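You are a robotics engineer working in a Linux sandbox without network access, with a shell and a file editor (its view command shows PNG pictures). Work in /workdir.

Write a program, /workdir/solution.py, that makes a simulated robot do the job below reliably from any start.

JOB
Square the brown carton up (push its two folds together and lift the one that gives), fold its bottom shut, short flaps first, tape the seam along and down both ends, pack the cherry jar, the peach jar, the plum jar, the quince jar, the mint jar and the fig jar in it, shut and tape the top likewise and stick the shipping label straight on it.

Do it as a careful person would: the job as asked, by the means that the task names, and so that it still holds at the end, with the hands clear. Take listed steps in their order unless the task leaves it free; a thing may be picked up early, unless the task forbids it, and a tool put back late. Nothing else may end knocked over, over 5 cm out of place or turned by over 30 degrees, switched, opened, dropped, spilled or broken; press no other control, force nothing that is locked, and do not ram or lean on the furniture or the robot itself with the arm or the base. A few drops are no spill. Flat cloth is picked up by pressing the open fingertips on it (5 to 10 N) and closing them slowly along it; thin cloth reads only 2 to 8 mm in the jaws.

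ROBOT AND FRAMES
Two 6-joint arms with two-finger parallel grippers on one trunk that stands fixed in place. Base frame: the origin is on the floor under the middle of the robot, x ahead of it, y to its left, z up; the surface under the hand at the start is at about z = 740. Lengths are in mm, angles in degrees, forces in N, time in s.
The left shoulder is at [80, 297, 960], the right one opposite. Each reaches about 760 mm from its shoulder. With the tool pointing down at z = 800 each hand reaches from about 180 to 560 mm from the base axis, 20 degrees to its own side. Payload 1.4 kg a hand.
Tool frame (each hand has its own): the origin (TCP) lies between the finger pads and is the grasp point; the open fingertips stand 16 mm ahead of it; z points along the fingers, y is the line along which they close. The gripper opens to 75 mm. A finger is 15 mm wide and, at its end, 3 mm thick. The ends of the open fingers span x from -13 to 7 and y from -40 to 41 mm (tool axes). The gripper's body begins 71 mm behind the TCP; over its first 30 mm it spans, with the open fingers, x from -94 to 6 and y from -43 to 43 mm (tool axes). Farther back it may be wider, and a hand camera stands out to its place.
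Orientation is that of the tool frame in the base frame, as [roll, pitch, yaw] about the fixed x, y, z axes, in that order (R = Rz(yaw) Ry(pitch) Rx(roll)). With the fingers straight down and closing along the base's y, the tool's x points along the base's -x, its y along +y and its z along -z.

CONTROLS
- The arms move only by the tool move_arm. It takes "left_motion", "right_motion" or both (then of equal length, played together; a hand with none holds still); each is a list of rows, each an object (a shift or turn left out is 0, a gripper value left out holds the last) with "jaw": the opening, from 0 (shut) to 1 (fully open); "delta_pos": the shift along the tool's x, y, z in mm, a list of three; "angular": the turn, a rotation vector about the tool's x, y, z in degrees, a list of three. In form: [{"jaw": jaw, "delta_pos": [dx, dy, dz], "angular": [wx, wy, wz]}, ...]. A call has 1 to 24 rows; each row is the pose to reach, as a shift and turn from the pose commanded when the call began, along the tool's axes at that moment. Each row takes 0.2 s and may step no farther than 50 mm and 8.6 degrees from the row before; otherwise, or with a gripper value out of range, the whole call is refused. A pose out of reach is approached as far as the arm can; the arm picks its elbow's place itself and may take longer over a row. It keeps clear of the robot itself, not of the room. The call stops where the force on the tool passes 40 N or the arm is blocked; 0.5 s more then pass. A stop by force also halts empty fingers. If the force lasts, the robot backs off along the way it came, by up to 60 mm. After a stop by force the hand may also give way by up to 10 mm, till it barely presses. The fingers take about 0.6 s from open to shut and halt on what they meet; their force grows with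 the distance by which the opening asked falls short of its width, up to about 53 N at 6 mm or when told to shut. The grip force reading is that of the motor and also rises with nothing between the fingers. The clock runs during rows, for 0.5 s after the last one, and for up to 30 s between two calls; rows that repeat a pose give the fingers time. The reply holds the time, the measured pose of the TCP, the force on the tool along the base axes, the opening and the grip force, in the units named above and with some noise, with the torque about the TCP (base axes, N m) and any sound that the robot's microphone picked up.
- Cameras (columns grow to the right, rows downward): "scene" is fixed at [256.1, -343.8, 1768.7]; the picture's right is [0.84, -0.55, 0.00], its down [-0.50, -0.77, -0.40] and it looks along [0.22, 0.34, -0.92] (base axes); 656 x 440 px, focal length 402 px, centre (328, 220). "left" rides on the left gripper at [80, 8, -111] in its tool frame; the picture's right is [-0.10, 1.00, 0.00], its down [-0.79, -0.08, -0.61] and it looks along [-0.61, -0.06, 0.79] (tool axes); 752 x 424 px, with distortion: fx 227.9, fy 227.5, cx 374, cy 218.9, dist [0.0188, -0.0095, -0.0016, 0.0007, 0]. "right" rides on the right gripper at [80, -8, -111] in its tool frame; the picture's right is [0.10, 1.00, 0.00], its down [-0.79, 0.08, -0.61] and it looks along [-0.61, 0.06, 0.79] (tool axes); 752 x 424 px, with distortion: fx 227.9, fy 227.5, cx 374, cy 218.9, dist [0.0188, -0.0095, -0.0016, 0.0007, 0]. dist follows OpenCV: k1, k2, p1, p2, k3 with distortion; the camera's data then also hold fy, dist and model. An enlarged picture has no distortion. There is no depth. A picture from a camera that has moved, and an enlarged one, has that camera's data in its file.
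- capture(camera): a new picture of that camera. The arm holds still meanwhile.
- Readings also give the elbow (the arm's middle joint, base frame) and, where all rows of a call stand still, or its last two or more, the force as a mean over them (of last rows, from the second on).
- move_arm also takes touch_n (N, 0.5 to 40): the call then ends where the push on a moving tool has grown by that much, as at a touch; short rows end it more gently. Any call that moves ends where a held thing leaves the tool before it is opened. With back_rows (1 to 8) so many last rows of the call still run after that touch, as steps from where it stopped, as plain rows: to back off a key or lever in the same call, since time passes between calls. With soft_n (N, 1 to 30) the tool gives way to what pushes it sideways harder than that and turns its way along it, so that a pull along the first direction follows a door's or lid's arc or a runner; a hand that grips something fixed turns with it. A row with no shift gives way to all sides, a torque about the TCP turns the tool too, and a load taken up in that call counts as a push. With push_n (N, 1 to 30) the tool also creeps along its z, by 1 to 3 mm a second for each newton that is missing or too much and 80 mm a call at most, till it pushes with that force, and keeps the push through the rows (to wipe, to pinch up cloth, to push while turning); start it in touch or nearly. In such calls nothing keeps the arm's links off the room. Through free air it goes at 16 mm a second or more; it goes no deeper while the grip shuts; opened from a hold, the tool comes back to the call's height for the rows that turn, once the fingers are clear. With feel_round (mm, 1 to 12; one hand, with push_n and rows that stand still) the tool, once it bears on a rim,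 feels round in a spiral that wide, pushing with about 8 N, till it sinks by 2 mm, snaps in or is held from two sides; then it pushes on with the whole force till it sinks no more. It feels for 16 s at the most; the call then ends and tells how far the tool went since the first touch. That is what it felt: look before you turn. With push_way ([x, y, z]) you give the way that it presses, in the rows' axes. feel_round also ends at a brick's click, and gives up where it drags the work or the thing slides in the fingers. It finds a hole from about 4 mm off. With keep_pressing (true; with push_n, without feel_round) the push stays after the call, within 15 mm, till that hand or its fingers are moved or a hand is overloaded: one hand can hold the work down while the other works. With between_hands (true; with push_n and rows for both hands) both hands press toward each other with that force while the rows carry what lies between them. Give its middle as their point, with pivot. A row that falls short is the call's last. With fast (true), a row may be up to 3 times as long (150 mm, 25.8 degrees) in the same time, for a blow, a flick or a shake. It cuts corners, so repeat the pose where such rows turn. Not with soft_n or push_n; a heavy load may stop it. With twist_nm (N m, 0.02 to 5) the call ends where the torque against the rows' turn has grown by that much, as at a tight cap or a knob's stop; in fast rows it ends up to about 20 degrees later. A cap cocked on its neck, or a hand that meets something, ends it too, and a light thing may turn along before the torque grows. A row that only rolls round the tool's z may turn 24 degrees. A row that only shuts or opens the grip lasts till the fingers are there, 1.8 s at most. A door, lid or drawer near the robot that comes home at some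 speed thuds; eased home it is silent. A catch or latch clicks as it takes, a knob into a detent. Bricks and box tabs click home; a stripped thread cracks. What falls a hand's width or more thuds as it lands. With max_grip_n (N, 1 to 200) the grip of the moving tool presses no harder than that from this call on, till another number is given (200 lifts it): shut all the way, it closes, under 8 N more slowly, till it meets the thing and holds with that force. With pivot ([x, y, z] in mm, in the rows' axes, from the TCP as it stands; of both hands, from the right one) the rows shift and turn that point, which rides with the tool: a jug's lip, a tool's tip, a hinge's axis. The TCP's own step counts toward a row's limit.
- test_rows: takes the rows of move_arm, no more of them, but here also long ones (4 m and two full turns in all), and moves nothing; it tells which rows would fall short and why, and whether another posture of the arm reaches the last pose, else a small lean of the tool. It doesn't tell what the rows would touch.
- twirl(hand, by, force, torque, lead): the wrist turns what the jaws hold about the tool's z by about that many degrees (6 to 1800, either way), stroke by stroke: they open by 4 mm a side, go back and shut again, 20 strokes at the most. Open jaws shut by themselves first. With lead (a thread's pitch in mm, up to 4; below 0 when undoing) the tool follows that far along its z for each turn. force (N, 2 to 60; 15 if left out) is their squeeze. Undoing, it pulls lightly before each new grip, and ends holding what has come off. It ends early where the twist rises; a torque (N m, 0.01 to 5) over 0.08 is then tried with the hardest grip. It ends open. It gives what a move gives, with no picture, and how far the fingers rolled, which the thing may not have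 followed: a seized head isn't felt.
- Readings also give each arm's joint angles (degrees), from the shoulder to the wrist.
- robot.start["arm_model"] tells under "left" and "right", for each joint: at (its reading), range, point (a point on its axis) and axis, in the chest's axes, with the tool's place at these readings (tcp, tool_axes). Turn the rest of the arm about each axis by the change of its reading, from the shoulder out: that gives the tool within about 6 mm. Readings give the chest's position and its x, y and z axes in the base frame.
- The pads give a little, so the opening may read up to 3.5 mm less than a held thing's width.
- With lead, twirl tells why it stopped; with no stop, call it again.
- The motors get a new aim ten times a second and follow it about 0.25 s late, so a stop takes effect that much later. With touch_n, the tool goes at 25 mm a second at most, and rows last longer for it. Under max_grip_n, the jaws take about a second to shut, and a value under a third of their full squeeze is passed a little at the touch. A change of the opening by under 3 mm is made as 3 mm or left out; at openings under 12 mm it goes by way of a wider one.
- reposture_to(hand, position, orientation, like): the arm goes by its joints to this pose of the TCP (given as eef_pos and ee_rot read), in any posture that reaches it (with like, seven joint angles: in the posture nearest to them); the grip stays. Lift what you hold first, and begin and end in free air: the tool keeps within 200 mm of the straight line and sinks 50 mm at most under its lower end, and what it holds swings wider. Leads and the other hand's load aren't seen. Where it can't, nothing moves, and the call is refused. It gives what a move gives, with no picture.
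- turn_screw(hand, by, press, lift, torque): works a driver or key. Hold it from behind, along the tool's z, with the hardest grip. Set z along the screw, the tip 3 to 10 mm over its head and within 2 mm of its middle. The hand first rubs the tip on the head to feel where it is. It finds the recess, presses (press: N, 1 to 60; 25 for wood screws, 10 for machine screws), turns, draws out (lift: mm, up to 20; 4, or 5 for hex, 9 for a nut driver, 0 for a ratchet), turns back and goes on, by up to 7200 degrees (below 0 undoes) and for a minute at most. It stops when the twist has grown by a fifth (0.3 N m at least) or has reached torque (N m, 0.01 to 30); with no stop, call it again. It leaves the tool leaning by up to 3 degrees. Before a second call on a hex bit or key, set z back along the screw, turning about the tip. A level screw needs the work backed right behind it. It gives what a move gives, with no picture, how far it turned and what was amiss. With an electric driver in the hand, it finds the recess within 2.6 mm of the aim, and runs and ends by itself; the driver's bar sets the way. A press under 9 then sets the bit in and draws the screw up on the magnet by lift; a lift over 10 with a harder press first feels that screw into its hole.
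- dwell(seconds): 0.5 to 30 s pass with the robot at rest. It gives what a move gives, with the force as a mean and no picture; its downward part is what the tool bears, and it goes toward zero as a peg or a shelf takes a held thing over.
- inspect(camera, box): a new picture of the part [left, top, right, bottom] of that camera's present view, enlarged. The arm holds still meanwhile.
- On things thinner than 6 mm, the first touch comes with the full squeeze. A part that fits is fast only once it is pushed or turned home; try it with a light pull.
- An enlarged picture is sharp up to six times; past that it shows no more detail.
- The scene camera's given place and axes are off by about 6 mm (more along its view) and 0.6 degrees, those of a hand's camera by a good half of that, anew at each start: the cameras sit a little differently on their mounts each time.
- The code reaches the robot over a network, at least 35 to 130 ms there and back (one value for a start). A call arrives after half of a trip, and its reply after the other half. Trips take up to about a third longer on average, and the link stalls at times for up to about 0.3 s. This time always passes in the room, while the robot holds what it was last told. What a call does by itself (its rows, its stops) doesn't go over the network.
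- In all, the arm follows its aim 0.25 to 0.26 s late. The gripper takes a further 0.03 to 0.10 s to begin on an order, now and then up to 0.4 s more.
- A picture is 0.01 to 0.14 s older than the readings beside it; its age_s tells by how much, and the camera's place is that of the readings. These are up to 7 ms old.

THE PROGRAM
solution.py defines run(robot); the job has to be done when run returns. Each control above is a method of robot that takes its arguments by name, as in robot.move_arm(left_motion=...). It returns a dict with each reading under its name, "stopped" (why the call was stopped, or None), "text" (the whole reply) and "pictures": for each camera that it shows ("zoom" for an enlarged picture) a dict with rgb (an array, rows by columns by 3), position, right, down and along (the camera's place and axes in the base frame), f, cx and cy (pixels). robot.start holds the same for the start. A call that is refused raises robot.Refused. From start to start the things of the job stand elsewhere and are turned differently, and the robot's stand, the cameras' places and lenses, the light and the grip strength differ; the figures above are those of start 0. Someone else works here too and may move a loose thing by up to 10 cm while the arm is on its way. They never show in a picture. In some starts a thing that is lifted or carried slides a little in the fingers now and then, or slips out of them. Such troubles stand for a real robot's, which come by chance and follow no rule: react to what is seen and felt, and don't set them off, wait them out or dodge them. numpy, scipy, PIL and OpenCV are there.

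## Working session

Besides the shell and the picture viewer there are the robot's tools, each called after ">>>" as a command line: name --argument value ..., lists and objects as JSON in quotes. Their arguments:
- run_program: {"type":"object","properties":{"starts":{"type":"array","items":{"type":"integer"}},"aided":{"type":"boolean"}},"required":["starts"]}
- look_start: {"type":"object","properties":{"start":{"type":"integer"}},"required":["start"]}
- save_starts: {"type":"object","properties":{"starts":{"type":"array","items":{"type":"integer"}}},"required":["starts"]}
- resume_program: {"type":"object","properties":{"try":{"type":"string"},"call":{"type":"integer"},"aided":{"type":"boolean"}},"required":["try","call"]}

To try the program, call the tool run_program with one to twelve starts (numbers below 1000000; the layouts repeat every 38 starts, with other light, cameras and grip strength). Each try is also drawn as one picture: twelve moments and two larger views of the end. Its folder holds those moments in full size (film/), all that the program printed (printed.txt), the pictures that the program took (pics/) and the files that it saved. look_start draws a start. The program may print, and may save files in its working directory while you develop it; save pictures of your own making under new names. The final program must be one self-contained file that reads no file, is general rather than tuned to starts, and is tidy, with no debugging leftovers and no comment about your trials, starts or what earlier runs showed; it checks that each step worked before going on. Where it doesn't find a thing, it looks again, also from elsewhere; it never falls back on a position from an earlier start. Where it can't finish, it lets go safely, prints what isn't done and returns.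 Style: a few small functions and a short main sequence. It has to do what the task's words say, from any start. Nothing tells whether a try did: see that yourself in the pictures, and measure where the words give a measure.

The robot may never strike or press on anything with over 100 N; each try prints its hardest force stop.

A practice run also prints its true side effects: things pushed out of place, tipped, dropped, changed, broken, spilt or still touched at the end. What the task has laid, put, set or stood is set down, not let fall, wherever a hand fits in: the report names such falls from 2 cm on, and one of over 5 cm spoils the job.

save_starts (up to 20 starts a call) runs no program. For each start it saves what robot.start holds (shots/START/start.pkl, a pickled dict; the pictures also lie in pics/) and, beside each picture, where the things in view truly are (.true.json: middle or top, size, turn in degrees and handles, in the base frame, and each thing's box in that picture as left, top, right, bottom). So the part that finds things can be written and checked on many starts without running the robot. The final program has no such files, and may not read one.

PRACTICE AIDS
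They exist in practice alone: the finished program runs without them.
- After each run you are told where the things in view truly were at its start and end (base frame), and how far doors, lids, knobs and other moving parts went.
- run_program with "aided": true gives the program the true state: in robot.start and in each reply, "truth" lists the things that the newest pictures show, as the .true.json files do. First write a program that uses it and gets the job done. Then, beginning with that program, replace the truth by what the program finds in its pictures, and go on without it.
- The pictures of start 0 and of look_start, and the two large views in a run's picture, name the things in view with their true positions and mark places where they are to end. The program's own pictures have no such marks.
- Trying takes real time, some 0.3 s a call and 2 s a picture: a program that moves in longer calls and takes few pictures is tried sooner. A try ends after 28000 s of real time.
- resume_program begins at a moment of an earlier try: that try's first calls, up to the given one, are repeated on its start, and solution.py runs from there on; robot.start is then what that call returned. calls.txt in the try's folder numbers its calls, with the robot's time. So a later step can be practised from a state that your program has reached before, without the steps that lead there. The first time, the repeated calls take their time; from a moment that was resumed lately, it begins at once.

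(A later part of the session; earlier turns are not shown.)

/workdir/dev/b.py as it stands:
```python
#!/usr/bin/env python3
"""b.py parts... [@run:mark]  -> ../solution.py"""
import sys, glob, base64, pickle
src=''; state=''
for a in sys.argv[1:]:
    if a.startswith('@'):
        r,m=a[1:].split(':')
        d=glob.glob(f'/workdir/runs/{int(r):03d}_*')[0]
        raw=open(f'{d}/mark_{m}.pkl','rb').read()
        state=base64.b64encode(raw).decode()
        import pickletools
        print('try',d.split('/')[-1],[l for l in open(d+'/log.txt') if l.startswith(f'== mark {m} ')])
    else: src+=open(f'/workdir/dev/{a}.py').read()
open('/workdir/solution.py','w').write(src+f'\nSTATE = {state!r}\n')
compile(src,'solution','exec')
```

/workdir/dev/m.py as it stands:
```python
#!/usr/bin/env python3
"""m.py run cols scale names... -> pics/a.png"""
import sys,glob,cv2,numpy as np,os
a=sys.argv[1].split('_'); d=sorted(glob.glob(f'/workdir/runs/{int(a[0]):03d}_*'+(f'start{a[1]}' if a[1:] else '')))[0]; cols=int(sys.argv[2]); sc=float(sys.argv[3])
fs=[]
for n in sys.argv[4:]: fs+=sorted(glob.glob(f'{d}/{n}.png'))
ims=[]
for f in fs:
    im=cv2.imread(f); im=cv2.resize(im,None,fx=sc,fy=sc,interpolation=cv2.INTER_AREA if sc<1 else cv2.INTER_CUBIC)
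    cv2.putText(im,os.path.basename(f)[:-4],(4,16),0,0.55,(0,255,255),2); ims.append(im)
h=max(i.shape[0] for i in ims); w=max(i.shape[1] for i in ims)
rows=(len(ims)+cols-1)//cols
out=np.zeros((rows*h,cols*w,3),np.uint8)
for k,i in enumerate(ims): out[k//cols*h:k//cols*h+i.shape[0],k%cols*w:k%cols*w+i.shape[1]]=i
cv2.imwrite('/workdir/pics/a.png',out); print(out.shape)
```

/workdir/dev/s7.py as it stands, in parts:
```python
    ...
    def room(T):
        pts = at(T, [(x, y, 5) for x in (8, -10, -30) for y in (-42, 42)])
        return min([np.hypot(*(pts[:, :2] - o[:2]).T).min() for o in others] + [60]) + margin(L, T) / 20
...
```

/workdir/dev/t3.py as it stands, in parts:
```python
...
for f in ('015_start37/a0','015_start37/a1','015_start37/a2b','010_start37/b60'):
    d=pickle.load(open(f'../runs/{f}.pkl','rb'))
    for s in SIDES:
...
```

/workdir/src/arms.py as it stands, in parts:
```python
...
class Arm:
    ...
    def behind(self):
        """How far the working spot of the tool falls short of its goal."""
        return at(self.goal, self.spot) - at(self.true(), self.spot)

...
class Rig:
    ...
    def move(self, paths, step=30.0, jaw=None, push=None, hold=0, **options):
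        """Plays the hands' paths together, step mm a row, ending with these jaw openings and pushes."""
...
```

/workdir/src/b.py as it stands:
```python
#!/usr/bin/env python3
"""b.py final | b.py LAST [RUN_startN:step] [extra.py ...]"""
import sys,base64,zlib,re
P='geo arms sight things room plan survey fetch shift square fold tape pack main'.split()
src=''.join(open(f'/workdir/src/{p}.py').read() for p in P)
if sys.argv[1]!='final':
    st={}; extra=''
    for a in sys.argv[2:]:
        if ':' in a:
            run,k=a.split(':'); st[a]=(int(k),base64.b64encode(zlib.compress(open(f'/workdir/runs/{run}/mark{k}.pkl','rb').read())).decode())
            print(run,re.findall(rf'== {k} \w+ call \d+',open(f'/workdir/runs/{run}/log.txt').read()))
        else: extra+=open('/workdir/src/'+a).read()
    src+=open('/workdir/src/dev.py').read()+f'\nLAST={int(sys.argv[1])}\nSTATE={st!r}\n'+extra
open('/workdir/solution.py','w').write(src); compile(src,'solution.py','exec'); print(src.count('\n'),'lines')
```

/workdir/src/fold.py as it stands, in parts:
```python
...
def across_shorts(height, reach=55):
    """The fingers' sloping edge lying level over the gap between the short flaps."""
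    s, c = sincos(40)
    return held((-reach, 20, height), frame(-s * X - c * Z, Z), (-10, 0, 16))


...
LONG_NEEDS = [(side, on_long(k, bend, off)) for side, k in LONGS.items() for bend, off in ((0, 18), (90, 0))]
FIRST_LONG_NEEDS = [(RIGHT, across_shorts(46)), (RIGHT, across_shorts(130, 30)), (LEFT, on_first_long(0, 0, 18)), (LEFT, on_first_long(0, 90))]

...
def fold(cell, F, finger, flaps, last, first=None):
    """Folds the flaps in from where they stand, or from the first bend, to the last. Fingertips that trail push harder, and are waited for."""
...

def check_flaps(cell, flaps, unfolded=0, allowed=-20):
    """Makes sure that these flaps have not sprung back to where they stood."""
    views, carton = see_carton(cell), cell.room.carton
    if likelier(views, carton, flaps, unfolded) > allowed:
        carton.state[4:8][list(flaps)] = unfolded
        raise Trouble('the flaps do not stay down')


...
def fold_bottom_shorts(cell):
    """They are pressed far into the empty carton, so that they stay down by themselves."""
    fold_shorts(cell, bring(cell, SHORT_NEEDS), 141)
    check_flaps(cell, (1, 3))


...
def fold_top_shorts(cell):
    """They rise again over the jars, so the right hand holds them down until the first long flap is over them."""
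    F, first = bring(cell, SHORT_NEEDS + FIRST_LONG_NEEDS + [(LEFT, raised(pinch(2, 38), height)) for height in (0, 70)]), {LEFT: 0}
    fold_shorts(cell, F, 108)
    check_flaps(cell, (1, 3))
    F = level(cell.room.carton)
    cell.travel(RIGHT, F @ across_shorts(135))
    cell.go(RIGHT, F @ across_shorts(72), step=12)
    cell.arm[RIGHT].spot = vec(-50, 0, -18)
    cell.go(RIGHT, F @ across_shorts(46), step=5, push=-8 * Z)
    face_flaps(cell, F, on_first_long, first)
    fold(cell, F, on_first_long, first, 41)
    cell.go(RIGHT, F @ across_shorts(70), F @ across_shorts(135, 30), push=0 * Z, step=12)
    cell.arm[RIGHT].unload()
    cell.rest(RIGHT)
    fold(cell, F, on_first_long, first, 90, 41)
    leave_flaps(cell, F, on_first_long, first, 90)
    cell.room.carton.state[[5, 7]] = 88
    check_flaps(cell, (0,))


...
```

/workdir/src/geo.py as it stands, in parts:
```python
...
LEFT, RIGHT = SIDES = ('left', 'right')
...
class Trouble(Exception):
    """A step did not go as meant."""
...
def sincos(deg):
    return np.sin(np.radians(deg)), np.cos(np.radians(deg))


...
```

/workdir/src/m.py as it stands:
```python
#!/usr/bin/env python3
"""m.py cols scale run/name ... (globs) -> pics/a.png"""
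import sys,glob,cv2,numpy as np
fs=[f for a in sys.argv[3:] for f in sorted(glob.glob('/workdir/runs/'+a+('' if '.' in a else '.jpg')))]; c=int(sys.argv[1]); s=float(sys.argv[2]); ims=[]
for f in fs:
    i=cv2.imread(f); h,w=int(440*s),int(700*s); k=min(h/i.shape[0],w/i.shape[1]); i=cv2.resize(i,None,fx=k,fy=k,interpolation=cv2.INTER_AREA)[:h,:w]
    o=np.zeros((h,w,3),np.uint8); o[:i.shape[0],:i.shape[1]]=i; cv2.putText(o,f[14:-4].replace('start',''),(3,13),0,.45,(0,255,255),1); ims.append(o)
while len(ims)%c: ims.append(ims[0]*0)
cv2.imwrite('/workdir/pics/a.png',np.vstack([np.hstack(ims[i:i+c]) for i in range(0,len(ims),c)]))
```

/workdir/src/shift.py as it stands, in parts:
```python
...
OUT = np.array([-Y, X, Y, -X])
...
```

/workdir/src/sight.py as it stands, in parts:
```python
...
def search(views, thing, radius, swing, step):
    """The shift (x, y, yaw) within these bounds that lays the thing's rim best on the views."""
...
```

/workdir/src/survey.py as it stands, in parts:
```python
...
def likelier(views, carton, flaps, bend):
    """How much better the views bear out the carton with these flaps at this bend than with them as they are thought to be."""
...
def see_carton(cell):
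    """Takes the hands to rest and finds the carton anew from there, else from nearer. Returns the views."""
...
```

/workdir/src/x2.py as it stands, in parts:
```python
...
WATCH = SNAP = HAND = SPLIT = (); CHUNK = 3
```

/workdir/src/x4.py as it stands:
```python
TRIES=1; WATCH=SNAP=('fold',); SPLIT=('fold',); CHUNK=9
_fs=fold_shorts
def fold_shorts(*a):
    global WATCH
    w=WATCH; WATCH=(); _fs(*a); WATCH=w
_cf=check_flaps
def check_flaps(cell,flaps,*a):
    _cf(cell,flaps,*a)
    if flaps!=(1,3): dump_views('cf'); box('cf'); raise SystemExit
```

```bash
cd /workdir/src; ./b.py 5 103_start15:5 103_start7:5 x2.py x4.py
```

```text
103_start15 ['== 5 fold_bottom_longs call 262']
103_start7 ['== 5 fold_bottom_longs call 222']
2242 lines
```

>>> resume_program --try "103_start15" --call 262 --aided true

```text
start 15: the program ran to its end; ended at 568 s after 44 calls; force stops 0; side effects: post carton is still touched; picture: runs/104_start15/film.png
truly, at the start (base frame, mm): brown carton middle [404.0, 42.0, 742.0], turned -84.0 degrees; cherry jar middle [593.0, 381.0, 770.0], turned 110.0 degrees; brown carton inside top [365.0, 38.0, 818.0], turned -84.0 degrees; peach jar middle [570.0, 285.0, 770.0], turned -22.0 degrees; plum jar middle [393.0, 305.0, 770.0], turned -81.0 degrees; quince jar middle [348.0, 219.0, 770.0], turned 65.0 degrees; mint jar middle [695.0, 333.0, 770.0], turned 49.0 degrees; fig jar middle [499.0, 450.0, 770.0], turned 166.0 degrees; shipping label middle [567.0, -471.0, 815.0], turned -93.0 degrees; brown carton front bottom flap middle [321.0, 34.0, 742.0], turned to 0.0 degrees (shut 90.0, open 0.0); brown carton left bottom flap middle [321.0, 69.0, 748.0], turned to 0.0 degrees (shut 90.0, open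 0.0); brown carton back bottom flap middle [336.0, -115.0, 751.0], turned to 0.0 degrees (shut 90.0, open 0.0); brown carton left wall middle [400.0, 77.0, 748.0], turned to 2.0 degrees (shut 90.0, open 0.0); brown carton back wall middle [419.0, -107.0, 751.0], turned to 178.0 degrees (shut 90.0, open 0.0); brown carton left top flap middle [480.0, 85.0, 748.0], turned to 0.0 degrees (shut 90.0, open 0.0); brown carton front top flap middle [487.0, 51.0, 742.0], turned to 0.0 degrees (shut 90.0, open 0.0)
truly, at the end (base frame, mm): brown carton middle [488.0, -4.0, 861.0], turned 151.0 degrees; cherry jar middle [410.0, 551.0, 770.0], turned -148.0 degrees; brown carton inside top [451.0, -71.0, 901.0], turned 151.0 degrees; peach jar middle [422.0, 477.0, 770.0], turned -53.0 degrees; plum jar middle [409.0, 388.0, 770.0], turned -82.0 degrees; quince jar middle [484.0, 374.0, 770.0], turned 31.0 degrees; mint jar middle [343.0, 498.0, 770.0], turned 122.0 degrees; fig jar middle [348.0, 423.0, 770.0], turned 20.0 degrees; shipping label middle [567.0, -471.0, 815.0], turned -93.0 degrees; brown carton right bottom flap middle [384.0, -36.0, 905.0], turned to 87.4 degrees (shut 90.0, open 0.0); brown carton front bottom flap middle [488.0, -4.0, 945.0], turned to 0.9 degrees (shut 90.0, open 0.0); brown carton right wall middle [351.0, -16.0, 861.0], turned to 87.9 degrees (shut 90.0, open 0.0); brown carton back bottom flap middle [417.0, -124.0, 943.0], turned to 21.9 degrees (shut 90.0, open 0.0); brown carton left bottom flap middle [515.0, -104.0, 908.0], turned to 83.0 degrees (shut 90.0, open 0.0); brown carton back wall middle [410.0, -136.0, 861.0], turned to 92.1 degrees (shut 90.0, open 0.0); brown carton front top flap middle [489.0, -3.0, 778.0],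 turned to -1.5 degrees (shut 90.0, open 0.0)
truly, parts that move: brown carton front bottom flap turns from 90 (shut) to 0 (open) degrees: 0 at the start, 0 to 12.5 on the way, 0.9 at the end; brown carton left bottom flap turns from 90 (shut) to 0 (open) degrees: 0 at the start, 0 to 138.2 on the way, 83 at the end; brown carton back bottom flap turns from 90 (shut) to 0 (open) degrees: 0 at the start, -42 to 52.3 on the way, 21.9 at the end; brown carton left wall turns from 90 (shut) to 0 (open) degrees: 2 at the start, 2 to 135 on the way, 87.9 at the end; brown carton back wall turns from 90 (shut) to 0 (open) degrees: 178 at the start, 45 to 178 on the way, 92.1 at the end; brown carton left top flap turns from 90 (shut) to 0 (open) degrees: 0 at the start, -0.9 to 0.4 on the way, 0.2 at the end; brown carton front top flap turns from 90 (shut) to 0 (open) degrees: 0 at the start, -2.6 to 3.5 on the way, -1.5 at the end; brown carton back top flap turns from 90 (shut) to 0 (open) degrees: 0 at the start, -3.9 to 1 on the way, 0.9 at the end
```

```bash
cd /workdir/src; cut -c1-200 ../runs/104_start15/log.txt | head -18; ls ../runs/104_start15/m*.jpg | tr '\n' ' '; ./m.py 3 0.75 $(ls ../runs/104_start15/m*.jpg | head -6 | sed 's/..\/runs\///; s/.jpg//')
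```

```text
== 5 fold_bottom_longs call 262 t 0
 shift carry l [418 24 -87] to [475 -30 -38] ease 10
 at [477 -29 -36] ease 9
 at [477 -29 -36] ease 22
 [284] fold:1726 bbf:-3 bw:92 fbf:4 lbf:83 rbf:86 rw:88 fw[524 36 861] | l [479 60 965] off [2 2 -1] P[-1 -1 1] w0.0 | r [380 -77 963] off [-2 -5 -3] P[0 1 2] w0.0
 [286] fold:1726 bbf:12 bw:92 fbf:7 lbf:83 rbf:86 rw:88 fw[522 33 861] | l [476 54 962] off [5 3 -3] P[-2 -3 1] w0.0 | r [388 -69 965] off [-0 -5 -2] P[2 3 1] w0.0
 [288] fold:1726 bbf:28 bw:91 fbf:11 lbf:83 rbf:86 rw:89 fw[520 29 861] | l [473 47 957] off [8 4 -4] P[-3 -4 -1] w0.0 | r [397 -58 967] off [3 -2 0] P[5 6 -1] w0.0
 [290] fold:1726 bbf:38 bw:91 fbf:12 ftf:-2 lbf:84 rbf:87 rw:89 fw[518 25 861] | l [472 42 951] off [12 6 -4] P[-5 -5 -2] w0.0 | r [401 -52 962] off [1 -4 -3] P[4 5 -1] w0.0
 [292] fold:1726 bbf:52 bw:92 fbf:9 ftf:-2 lbf:86 rbf:88 rw:88 fw[510 16 861] | l [466 36 941] off [10 6 -6] P[-5 -6 -4] w0.0 | r [403 -47 954] off [-2 -7 -6] P[6 6 -3] w0.0
 [294] fold:1726 bbf:22 bw:92 ftf:-1 lbf:83 rbf:87 rw:88 fw[490 5 861] | l [438 29 927] off [-15 4 -13] P[0 -1 -0] w0.0 | r [414 -28 954] off [3 5 -1] P[1 2 -1] w0.0
 [296] fold:1726 bbf:22 bw:92 ftf:-1 lbf:83 rbf:87 rw:88 fw[489 4 861] | l [443 26 921] off [-7 4 -10] P[0 -1 1] w0.0 | r [415 -26 943] off [0 2 -4] P[1 1 -1] w0.0
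 [298] fold:1726 bbf:22 bw:92 ftf:-1 lbf:83 rbf:87 rw:88 fw[488 0 861] | l [445 20 917] off [-3 0 -4] P[0 -1 1] w0.0 | r [414 -24 932] off [-4 -1 -7] P[2 1 -1] w0.0
 [300] fold:1726 bbf:22 bw:92 ftf:-2 lbf:83 rbf:87 rw:88 fw[488 -3 861] | l [445 15 915] off [-2 -4 2] P[1 -2 -2] w0.0 | r [417 -22 924] off [-4 -3 -5] P[4 2 -3] w0.0
 [302] fold:1726 bbf:22 bw:92 ftf:-2 lbf:83 rbf:87 rw:88 fw[488 -4 861] | l [447 15 915] off [-1 -4 2] P[0 -2 -2] w0.0 | r [419 -20 915] off [-3 -3 -5] P[3 1 -2] w0.0
 [304] fold:1726 bbf:22 bw:92 ftf:-2 lbf:83 rbf:87 rw:88 fw[488 -4 861] | l [447 14 916] off [-1 -5 3] P[0 -1 -3] w0.0 | r [421 -18 911] off [-1 -2 -2] P[3 1 -2] w0.0
TROUBLE 1 a flap jams, or has slipped from the fingertips fold:1736 < fold_bottom_longs:1784
 [304] | l [447 14 916] off [-1 -5 3] P[0 -1 -3] w0.0 | r [421 -18 911] off [-1 -2 -2] P[3 1 -2] w0.0
 [305] tr1 est [477 -29 -36 88 0 70 49 70] sup [0.82, 0.87, 0.96] true [449 -70 861] az -30 up -1.00 bbf:22 bw:92 fbf:1 ftf:-2 lbf:83 rbf:87 rw:88
../runs/104_start15/m0283.jpg ../runs/104_start15/m0285.jpg ../runs/104_start15/m0287.jpg ../runs/104_start15/m0289.jpg ../runs/104_start15/m0291.jpg ../runs/104_start15/m0293.jpg ../runs/104_start15/m0295.jpg ../runs/104_start15/m0297.jpg ../runs/104_start15/m0299.jpg ../runs/104_start15/m0301.jpg ../runs/104_start15/m0303.jpg 
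```

View /workdir/pics/a.png

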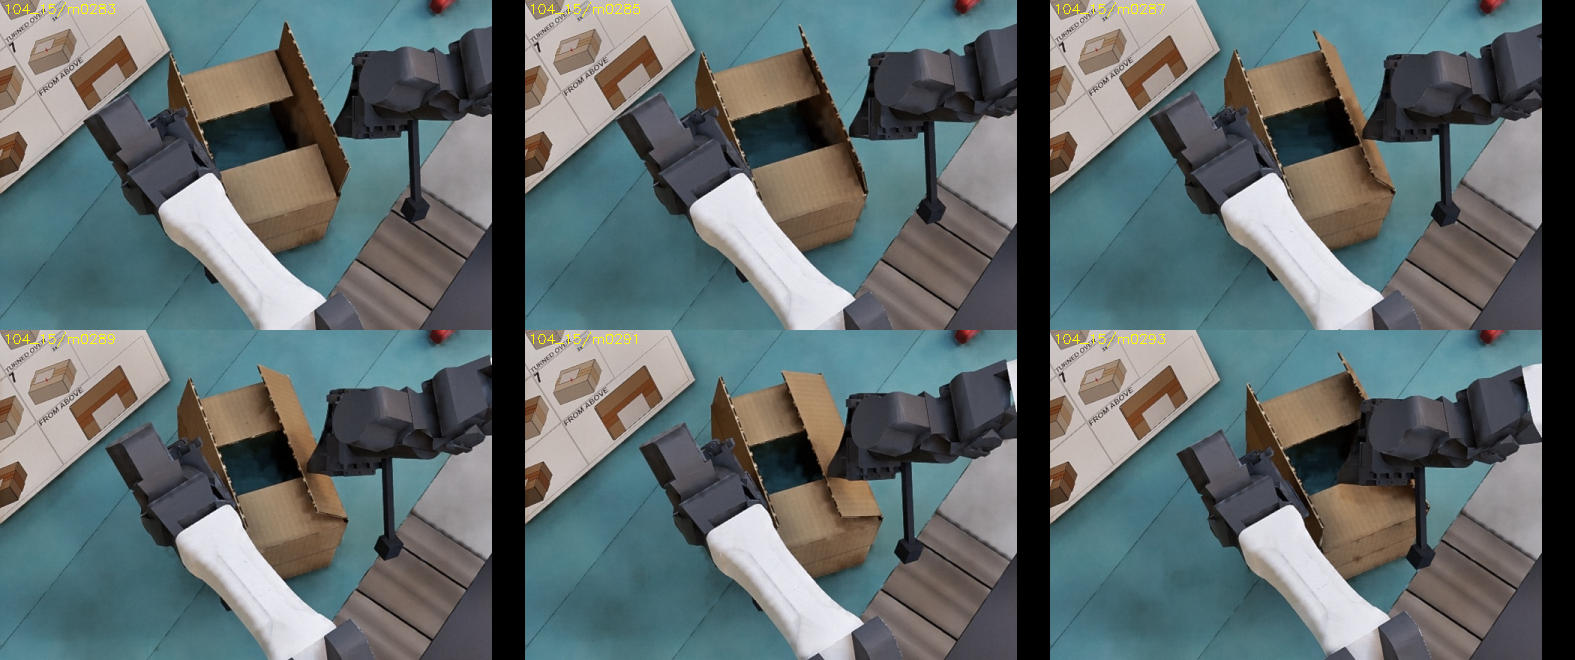

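```bash
cd /workdir/src; ./e <<'E'
fn('fold.py','fold','''def fold(cell, F, finger, flaps, last, first=-90):
    """Folds the flaps in from where they stand, or from the first bend, to the last. Fingertips that trail push harder, and are waited for."""
    arms, ks, state = [cell.arm[side] for side in flaps], np.array(list(flaps.values())), cell.room.carton.state[4:8]
    forces, bend, waits, trailing = np.array([max(norm(arm.push), 3) for arm in arms]), max(state[ks].min(), first), 0, False
    while (bend < last or trailing) and waits < 4:
        bend = min(bend + 10.3 * (not trailing), last)
        s, c = sincos(bend)
        ways = -(c * OUT[ks] + s * Z) @ F[:3, :3].T
        cell.move({side: F @ finger(k, bend) for side, k in flaps.items()}, step=7, push=dict(zip(flaps, forces[:, None] * ways)))
        lags = np.array([arm.behind() @ way for arm, way in zip(arms, ways)])
        forces, trailing = np.clip(forces + 0.4 * lags, 0, min(7 + bend / 8, 18)), lags.max() > 8 + 2 * waits
        waits += trailing
        state[ks] = np.maximum(state[ks], 0.6 * (bend - 8.5))
    if waits > 3:
        state[ks] = 0
        raise Trouble('a flap jams')
''')
sub('fold.py','SHORT_NEEDS), 141)','SHORT_NEEDS), 152)')
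E
cat > x4.py <<'E'
TRIES=1; WATCH=SNAP=('fold',); SPLIT=('fold',); CHUNK=9
_sh=show
def show(tag='',*a):
    if not tag.startswith('fold') or not re.search(r'[lr]bf:(\d|[1-7]\d|1[01]\d) ',tag): _sh(tag,*a)
E
./b.py 5 103_start15:4 103_start7:4 103_start11:4 x2.py x4.py
```

```text
103_start15 ['== 4 fold_bottom_shorts call 220']
103_start7 ['== 4 fold_bottom_shorts call 180']
103_start11 ['== 4 fold_bottom_shorts call 176']
2233 lines
```

>>> resume_program --try "103_start15" --call 220 --aided true

```text
start 15: the program ran to its end; ended at 592 s after 108 calls; force stops 0; side effects: none; picture: runs/105_start15/film.png
truly, at the start (base frame, mm): brown carton middle [404.0, 42.0, 742.0], turned -84.0 degrees; cherry jar middle [593.0, 381.0, 770.0], turned 110.0 degrees; brown carton inside top [365.0, 38.0, 818.0], turned -84.0 degrees; peach jar middle [570.0, 285.0, 770.0], turned -22.0 degrees; plum jar middle [393.0, 305.0, 770.0], turned -81.0 degrees; quince jar middle [348.0, 219.0, 770.0], turned 65.0 degrees; mint jar middle [695.0, 333.0, 770.0], turned 49.0 degrees; fig jar middle [499.0, 450.0, 770.0], turned 166.0 degrees; shipping label middle [567.0, -471.0, 815.0], turned -93.0 degrees; brown carton front bottom flap middle [321.0, 34.0, 742.0], turned to 0.0 degrees (shut 90.0, open 0.0); brown carton left bottom flap middle [321.0, 69.0, 748.0], turned to 0.0 degrees (shut 90.0, open 0.0); brown carton back bottom flap middle [336.0, -115.0, 751.0], turned to 0.0 degrees (shut 90.0, open 0.0); brown carton left wall middle [400.0, 77.0, 748.0], turned to 2.0 degrees (shut 90.0, open 0.0); brown carton back wall middle [419.0, -107.0, 751.0], turned to 178.0 degrees (shut 90.0, open 0.0); brown carton left top flap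 middle [480.0, 85.0, 748.0], turned to 0.0 degrees (shut 90.0, open 0.0); brown carton front top flap middle [487.0, 51.0, 742.0], turned to 0.0 degrees (shut 90.0, open 0.0)
truly, at the end (base frame, mm): brown carton middle [529.0, 31.0, 861.0], turned 142.0 degrees; cherry jar middle [410.0, 551.0, 770.0], turned -148.0 degrees; brown carton inside top [482.0, -29.0, 901.0], turned 142.0 degrees; peach jar middle [422.0, 477.0, 770.0], turned -53.0 degrees; plum jar middle [409.0, 388.0, 770.0], turned -82.0 degrees; quince jar middle [484.0, 374.0, 770.0], turned 31.0 degrees; mint jar middle [343.0, 498.0, 770.0], turned 122.0 degrees; fig jar middle [348.0, 423.0, 770.0], turned 20.0 degrees; shipping label middle [567.0, -471.0, 815.0], turned -93.0 degrees; brown carton back bottom flap middle [451.0, -64.0, 930.0], turned to 53.2 degrees (shut 90.0, open 0.0); brown carton back wall middle [433.0, -88.0, 861.0], turned to 91.5 degrees (shut 90.0, open 0.0); brown carton right wall middle [392.0, 40.0, 861.0], turned to 88.5 degrees (shut 90.0, open 0.0); brown carton right bottom flap middle [422.0, 16.0, 900.0], turned to 94.9 degrees (shut 90.0, open 0.0); brown carton left bottom flap middle [540.0, -73.0, 902.0], turned to 91.6 degrees (shut 90.0, open 0.0); brown carton front bottom flap middle [511.0, 7.0, 930.0], turned to 53.1 degrees (shut 90.0, open 0.0); brown carton back top flap middle [433.0, -87.0, 778.0], turned to 2.0 degrees (shut 90.0, open 0.0)
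truly, parts that move: brown carton front bottom flap turns from 90 (shut) to 0 (open) degrees: 0 at the start, 0 to 90.4 on the way, 53.1 at the end; brown carton left bottom flap turns from 90 (shut) to 0 (open) degrees: 0 at the start, 0 to 151.8 on the way, 91.6 at the end; brown carton back bottom flap turns from 90 (shut) to 0 (open) degrees: 0 at the start, -42 to 90.4 on the way, 53.2 at the end; brown carton left wall turns from 90 (shut) to 0 (open) degrees: 2 at the start, 2 to 135 on the way, 88.5 at the end; brown carton back wall turns from 90 (shut) to 0 (open) degrees: 178 at the start, 45 to 178 on the way, 91.5 at the end; brown carton left top flap turns from 90 (shut) to 0 (open) degrees: 0 at the start, -0.9 to 0.4 on the way, 0.2 at the end; brown carton front top flap turns from 90 (shut) to 0 (open) degrees: 0 at the start, -1.3 to 3.5 on the way, -0.7 at the end; brown carton back top flap turns from 90 (shut) to 0 (open) degrees: 0 at the start, -3.9 to 2 on the way, 2 at the end
```

```bash
cd /workdir/src; cut -c1-200 ../runs/105_start15/log.txt
```

```text
== 4 fold_bottom_shorts call 220 t 0
 shift carry l [446 70 -35] to [415 20 -88] ease 18
 at [416 28 -87] ease 18
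 [256] fold:1725 bbf:-9 bw:91 lbf:88 lw:89 rbf:96 rw:89 fw[498 37 861] | l [411 98 911] off [-1 8 -6] P[1 -3 -6] w0.0 | r [420 -45 910] off [0 -11 -7] P[0 4 -6] w0.0
 [266] fold:1725 bw:91 lbf:131 lw:89 rbf:136 rw:89 fw[498 37 861] | l [409 92 875] off [-3 -3 -1] P[-0 4 -2] w0.0 | r [419 -41 874] off [-1 -2 -1] P[0 -3 -3] w0.0
 [268] fold:1725 bw:91 lbf:138 lw:89 rbf:147 rw:89 fw[498 37 861] | l [409 100 868] off [-3 -2 -1] P[0 4 -3] w0.0 | r [421 -45 870] off [1 2 1] P[0 -3 -4] w0.0
 [270] fold:1725 bw:91 lbf:148 lw:89 rbf:155 rw:89 fw[498 37 861] | l [408 106 863] off [-3 -1 -2] P[0 4 -2] w0.0 | r [419 -51 865] off [-2 1 0] P[0 -4 -4] w0.0
 likelier (1, 3) 0 -136
 [278] s4 est [417 23 -87 89 -20 92 0 92] sup [0.89, 0.88, 0.91] true [421 34 861] az -87 up -1.00 bbf:-9 bw:91 fbf:0 lbf:92 lw:89 rbf:95 rw:89
== 5 fold_bottom_longs call 278 t 518
 shift carry l [417 23 -87] to [475 -30 -38] ease 10
 at [479 -30 -37] ease 10
 at [479 -30 -37] ease 20
 [300] fold:1725 bbf:-9 bw:92 lbf:92 rbf:95 rw:88 fw[533 41 861] | l [489 74 967] off [-2 -0 1] P[-2 -0 1] w0.0 | r [385 -72 967] off [1 -0 1] P[0 1 1] w0.0
 [302] fold:1725 bbf:-1 bw:93 fbf:4 lbf:92 rbf:95 rw:87 fw[535 39 861] | l [486 67 965] off [1 1 -3] P[-0 -1 1] w0.0 | r [388 -68 965] off [-2 -4 -3] P[0 1 2] w0.0
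 [304] fold:1725 bbf:11 bw:93 fbf:8 lbf:92 rbf:95 rw:87 fw[535 37 861] | l [486 62 964] off [7 4 -3] P[-1 -3 -0] w0.0 | r [395 -60 964] off [-0 -5 -3] P[4 4 -0] w0.0
 [306] fold:1725 bbf:24 bw:93 fbf:12 lbf:92 rbf:95 rw:87 fw[533 31 861] | l [483 52 963] off [10 2 -1] P[-4 -4 -1] w0.0 | r [400 -54 961] off [-1 -6 -3] P[5 6 -2] w0.0
 [308] fold:1725 bbf:34 bw:93 fbf:25 ftf:-1 lbf:92 rbf:95 rw:87 fw[532 30 861] | l [475 43 960] off [8 1 -0] P[-5 -4 -2] w0.0 | r [405 -47 956] off [-2 -8 -4] P[7 7 -4] w0.0
 [310] fold:1725 bbf:46 bw:93 fbf:38 ftf:-1 lbf:92 rbf:95 rw:87 fw[532 30 861] | l [471 36 952] off [8 1 -2] P[-4 -5 -4] w0.0 | r [410 -40 949] off [-2 -7 -6] P[6 6 -5] w0.0
 [312] fold:1725 bbf:56 bw:93 fbf:57 ftf:-1 lbf:92 rbf:95 rw:87 fw[533 30 861] | l [464 29 942] off [6 -1 -5] P[-5 -1 -2] w0.0 | r [414 -35 940] off [-2 -8 -7] P[5 5 -5] w0.0
 [314] fold:1725 bbf:67 bw:93 fbf:69 lbf:92 rbf:95 rw:87 fw[533 30 861] | l [462 25 934] off [7 1 -5] P[-4 -0 -2] w0.0 | r [417 -31 932] off [-3 -8 -8] P[4 4 -7] w0.0
 [316] fold:1725 bbf:78 bw:93 fbf:80 lbf:92 rbf:95 rw:87 fw[533 30 861] | l [460 23 926] off [8 2 -4] P[-3 -2 -4] w0.0 | r [421 -27 923] off [-2 -8 -7] P[3 3 -7] w0.0
 [318] fold:1725 bbf:89 bw:93 fbf:90 lbf:92 rbf:95 rw:87 fw[532 30 861] | l [459 21 918] off [8 2 -2] P[-2 -3 -6] w0.0 | r [421 -28 912] off [-3 -11 -7] P[4 3 -7] w0.0
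 [320] fold:1725 bbf:90 bw:93 fbf:90 lbf:92 rbf:95 rw:87 fw[530 27 861] | l [456 17 917] off [6 -1 4] P[-0 -5 -12] w0.0 | r [423 -25 910] off [-1 -9 -3] P[5 4 -8] w0.0
 likelier (0, 2) 0 -157
 [328] s5 est [477 -37 -38 89 52 92 52 92] sup [0.85, 0.96, 0.81] true [481 -29 861] az -38 up -1.00 bbf:53 btf:2 bw:92 fbf:53 lbf:92 rbf:95 rw:88
== 6 end call 328 t 591
```

```bash
cd /workdir/src; ./e <<'E'
sub('fold.py','SHORT_NEEDS), 152)','SHORT_NEEDS), 149)')
sub('fold.py','''    """Makes sure that these flaps have not sprung back to where they stood."""
    views, carton = see_carton(cell), cell.room.carton
    if likelier(views, carton, flaps, unfolded) > allowed:''','''    """Makes sure that these flaps have not sprung back to where they stood; the more so if the carton has slid away."""
    carton, before = cell.room.carton, cell.room.carton.state[:2].copy()
    if likelier(see_carton(cell), carton, flaps, unfolded) + norm(carton.state[:2] - before) > allowed:''')
sub('fold.py','allowed=-20','allowed=-15')
sub('tape.py','52, 15)','52, 45)')
sub('fold.py','F @ across_shorts(46), step=5, push=-8 * Z)','F @ across_shorts(40), step=5, push=-9 * Z)')
sub('fold.py','(RIGHT, across_shorts(46))','(RIGHT, across_shorts(40))')
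E
grep "gun in hand" ../runs/103_start13/log.txt; cat square.py; grep -A6 "^\[143\]" ../runs/103_start19/stops.txt | cut -c1-400
```

```text
 gun in hand [6 0 0 34] 0.0 rest pitch 1.4 [-129 -8 28]
 gun in hand [-1.7 -3.7 -1.5 0.3] 0.52 rest pitch 1.2 [-133 -24 9]
 gun in hand [-0.8 -4.5 -0.2 2.5] 1.0 rest pitch -2.4 [-143 -9 26]
 gun in hand [1 -3.5 -1.5 7 ] 0.65 rest pitch -1.9 [-128 -19 6]
 gun in hand [2.6 -1 -1.1 -0.8] 1.0 rest pitch -3.1 [-141 -8 26]
 gun in hand [-3.2 -3.5 -0.5 2.9] 1.0 rest pitch -1.9 [-129 -21 8]
 gun in hand [3.8 -1.4 -0.5 -1.4] 1.0 rest pitch -1.4 [-142 -8 29]
 gun in hand [15.2 -0.4 -0.8 2 ] 0.33 rest pitch -0.2 [-107 -16 30]


# ---------------------------------------------------------------- squaring the carton
# The flat carton's level frame has x along the tube and y toward the fold that lies on the table.

HOOK_Y, HOOK_JAW, HOOK_BEND, FLAP_SET = -80, 56, 42, 20


def flap_axes(bend):
    """The tool along the near long flap of the upper wall, when that is bent out this far."""
    return rot(Y, bend) @ rot(Z, 22) @ frame(X, -Y)


def on_flap(rise, bend=HOOK_BEND, radius=32):
    """The fingertips on that flap, this far from its crease, when the short walls have risen by this angle."""
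    s, c = sincos(rise)
    return held(vec(-46, HOOK_Y + 150 * (1 - c), 150 * s - 0.9) - radius * rot(Y, bend) @ X, flap_axes(bend))


def lifting(rise):
    """The same with the hand nearly level, so that the upper wall is kept level by the fingers' faces and not by their friction."""
    return on_flap(rise, np.interp(rise, (2, 17, 60, 100), (HOOK_BEND, FLAP_SET, FLAP_SET, HOOK_BEND)))


def lower_tip(jaw=HOOK_JAW):
    return vec(7, jaw / 2 + 3, 16)


def under_flap(x, height, jaw=HOOK_JAW):
    """The lower fingertip before that flap, with its lowest edge at this height above the table."""
    return held((x, HOOK_Y, height - 6.1), flap_axes(HOOK_BEND), lower_tip(jaw))


def lying(F, rise):
    """The carton's axes and state when it lies in the frame F with its short walls risen by this angle."""
    return Carton.LYING, vec(*at(F, 75 * (1 - sincos(rise)[1]) * Y)[:2], bearing(F[:3, 0]), 180 - rise, *[0] * 6, -FLAP_SET, 0)


def fold_stop(off=0, height=0):
    return touching((-65, 194 + off, height - 6.1), rot(X, -32) @ DOWN)


HOLD_DOWN = touching((26, 4, 6), rot(X, -30) @ rot(Y, -6) @ DOWN)


def skim(cell, F):
    """Feels for the table with the lower fingertip, and glides that just above it to under the flap. Returns the frame as felt."""
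    arm, rise = cell.arm[RIGHT], 0
    arm.spot = lower_tip()
    cell.go(RIGHT, F @ under_flap(-150, 9), step=12)
    F = raised(F, cell.touch_down(RIGHT, F @ under_flap(-150, 0), range(2, -14, -2)))
    cell.go(RIGHT, F @ under_flap(-154, 8), F @ under_flap(-148, 6), step=3)
    for x in (-141, -134, -128, -122, -116):
        cell.go(RIGHT, F @ under_flap(x, 4.5 + rise), step=3)
        rise += 0.5 * (arm.behind()[2] - rise) + 2 * (arm.force()[2] < -5)
    return F


def hook_flap(cell):
    """Holds the flat carton down with the left hand, while the right one gets under the upper flap's overhang, lifts it and pinches it."""
    F = bring(cell, [(LEFT, HOLD_DOWN), (RIGHT, under_flap(-145, 0)), (RIGHT, under_flap(-145, 40)), (RIGHT, on_flap(2))], enough=4)
    cell.travel(LEFT, raised(F @ HOLD_DOWN, 30), jaw=0)
    cell.travel(RIGHT, F @ under_flap(-140, 40), jaw=HOOK_JAW)
    confirm(cell)
    cell.press({LEFT: F @ HOLD_DOWN}, {LEFT: -22 * Z - 3 * F[:3, 0]})
    G = skim(cell, F)
    cell.room.carton.else_forms = [lying(F, 2)]
    for bend, radius, jaw in zip((4, 9, 16, 24, 32, 40, 47, 47, 47), (68, 68, 68, 68, 67, 64, 58, 48, 38), (56, 56, 56, 56, 49, 42, 35, 28, 22)):
        spring, R, cell.arm[RIGHT].spot = min(bend / 2.5, 6), rot(Y, bend), lower_tip(jaw)
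        x, _, height = vec(-48, 0, 6.5) - radius * R @ X
        cell.go(RIGHT, G @ under_flap(x, height, jaw), jaw=jaw, push=G[:3, :3] @ R @ (2 + spring, 0, spring), step=3)
    cell.arm[RIGHT].unload()
    cell.go(RIGHT, G @ on_flap(2), jaw=0, push=0 * Z, step=3, hold=3)
    cell.lift(40, LEFT)
    return G


def catch_flap(cell, rise):
    """Pinches that flap again when the tube already lies partly open."""
    F = placed(*cell.room.carton.state[:3], TABLE + 6.1) @ pose(75 * (sincos(rise)[1] - 1) * Y)
    cell.travel(RIGHT, F @ pose(-80 * rot(Y, FLAP_SET) @ X) @ lifting(rise), jaw=36)
    cell.go(RIGHT, F @ lifting(rise), step=10)
    cell.grip(RIGHT, 0)
    return F


def check_flap_held(cell):
    if cell.arm[RIGHT].width < 1:
        raise Trouble('the flap is not in the fingers')


def open_tube(cell, F, first):
    """Pushes the folds together and lifts the one that gives, from its first rise on past square, so that the walls spring back to it."""
    carton = cell.room.carton
    needs = [(RIGHT, lifting(rise)) for rise in (2, 17, 30, 45, 90, 120, 140)] + [(LEFT, fold_stop()), (LEFT, fold_stop(25, 40))]
    body = np.vstack([skin((-121, -185, -6), (121, 185, 6)), skin((-121, 180, 40), (121, 320, 150))])
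    place, _ = carton_place(cell, needs, body, F[2, 3], skin((-110, -165, -6), (110, 165, -6)))
    path = frames(np.linspace((*F[:2, 3], bearing(F[:3, 0])), place, 5), F[2, 3])
    F, shifted = path[-1], path[-1] @ pose(6 * Y)

    def lift(rises, left, down, **options):
        cell.go(RIGHT, *[shifted @ lifting(max(rise, first)) for rise in rises], push=left * F[:3, 1] - down * Z, **options)
        check_flap_held(cell)

    check_flap_held(cell)
    cell.travel(LEFT, REST[LEFT])
    carton.else_forms = [lying(F, rise) for rise in (2, 15, 30, 45, 60, 75, 90)]
    cell.go(RIGHT, *path @ lifting(first), step=15, hold=2)
    carton.state[:3] = lying(F, first)[1][:3]
    stop = placed(*place, TABLE + 6.1) @ fold_stop(2)
    cell.travel(LEFT, raised(stop @ pose(10 * Y), 30))
    cell.go(LEFT, raised(stop, cell.touch_down(LEFT, stop, range(10, -14, -3))), push=-8 * Z, hold=2)
    lift([2], 6, 0, step=3)
    lift(range(5, 31, 3), 6, 0)
    lift((35, 40, 45, 50), 5, 0.5)
    if cell.arm[RIGHT].behind() @ F[:3, 1] > 16:
        lift(range(45, 1, -4), 0, 0)
        raise Trouble('the walls do not give')
    lift(range(55, 106, 5), 3, 2)
    lift([110], 1, 6, step=5)
    cell.go(LEFT, F @ fold_stop(30, 10), F @ touching((-65, 300, 110), rot(Y, -15) @ DOWN), push=0 * Z)
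    cell.go(LEFT, *sweep(LEFT, cell.goal(LEFT), held(SHOULDER[LEFT], rot(Z, 30), SHOULDER[LEFT]) @ REST[LEFT]), step=45)
    lift(range(115, 141, 5), 0, 7)
    cell.call('dwell', seconds=8)
    lift(range(135, 89, -5), 0, 0)
    return shifted


def stand_up(cell, F):
    """Lifts the open tube by its flap, and stands it on its far end with that flap toward the right hand."""
    carton, points = cell.room.carton, corners((-121.3, -113.5, -78.5), (121.3, 113.5, 78.5))
    grip = pose((0, -75, -72.4)) @ on_flap(90, FLAP_SET, 38)
    upright = pose((0, 0, 0), rot(Z, -90) @ rot(Y, 90)) @ grip
    carton.state, carton.axes = vec(*F[:2, 3], -45, 90, -FLAP_SET, *[0] * 7), np.eye(3)
    needs = [(side, raised(T, height)) for side, T in ((RIGHT, upright), (LEFT, pinch(2, 25))) for height in (0, 70)]
    carton.state[:3], _ = carton_place(cell, needs, shell(carton), level(carton)[2, 3], footing(carton))
    T = level(carton) @ upright
    way = sweep(RIGHT, raised(cell.goal(RIGHT), 80), raised(T, 20))
    cell.go(RIGHT, *[raised(resting(P @ inv(grip), points), 20) @ grip for P in [cell.goal(RIGHT)] + way], step=18)
    cell.touch_down(RIGHT, T, range(10, -16, -4))
    cell.grip(RIGHT, 30)
    cell.go(RIGHT, T @ pose((0, 0, -40)), raised(T @ pose((0, 0, -40)), 35))


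def square_up(cell):
    carton = cell.room.carton
    if carton.axes[2, 2] < 0.5:
        rise = min(180 - carton.state[3], 90)
        stand_up(cell, open_tube(cell, catch_flap(cell, rise) if rise > 8 else hook_flap(cell), rise))
        see_carton(cell)
    if carton.axes[2, 2] < 0.5 or abs(carton.state[3] - 90) > 12:
        raise Trouble('the carton does not stand square')
[143] time_s: 300.1
left_eef_pos: [505.4, -106.2, 770.8]
left_ee_rot: [-147.4, 1.6, -153.8]
left_force: [3.2, 1.8, 10.4]
left_ft_torque: [0.13, 0.04, 0.03]
left_grip_width: 0.0
left_grip_force: 46.1
```

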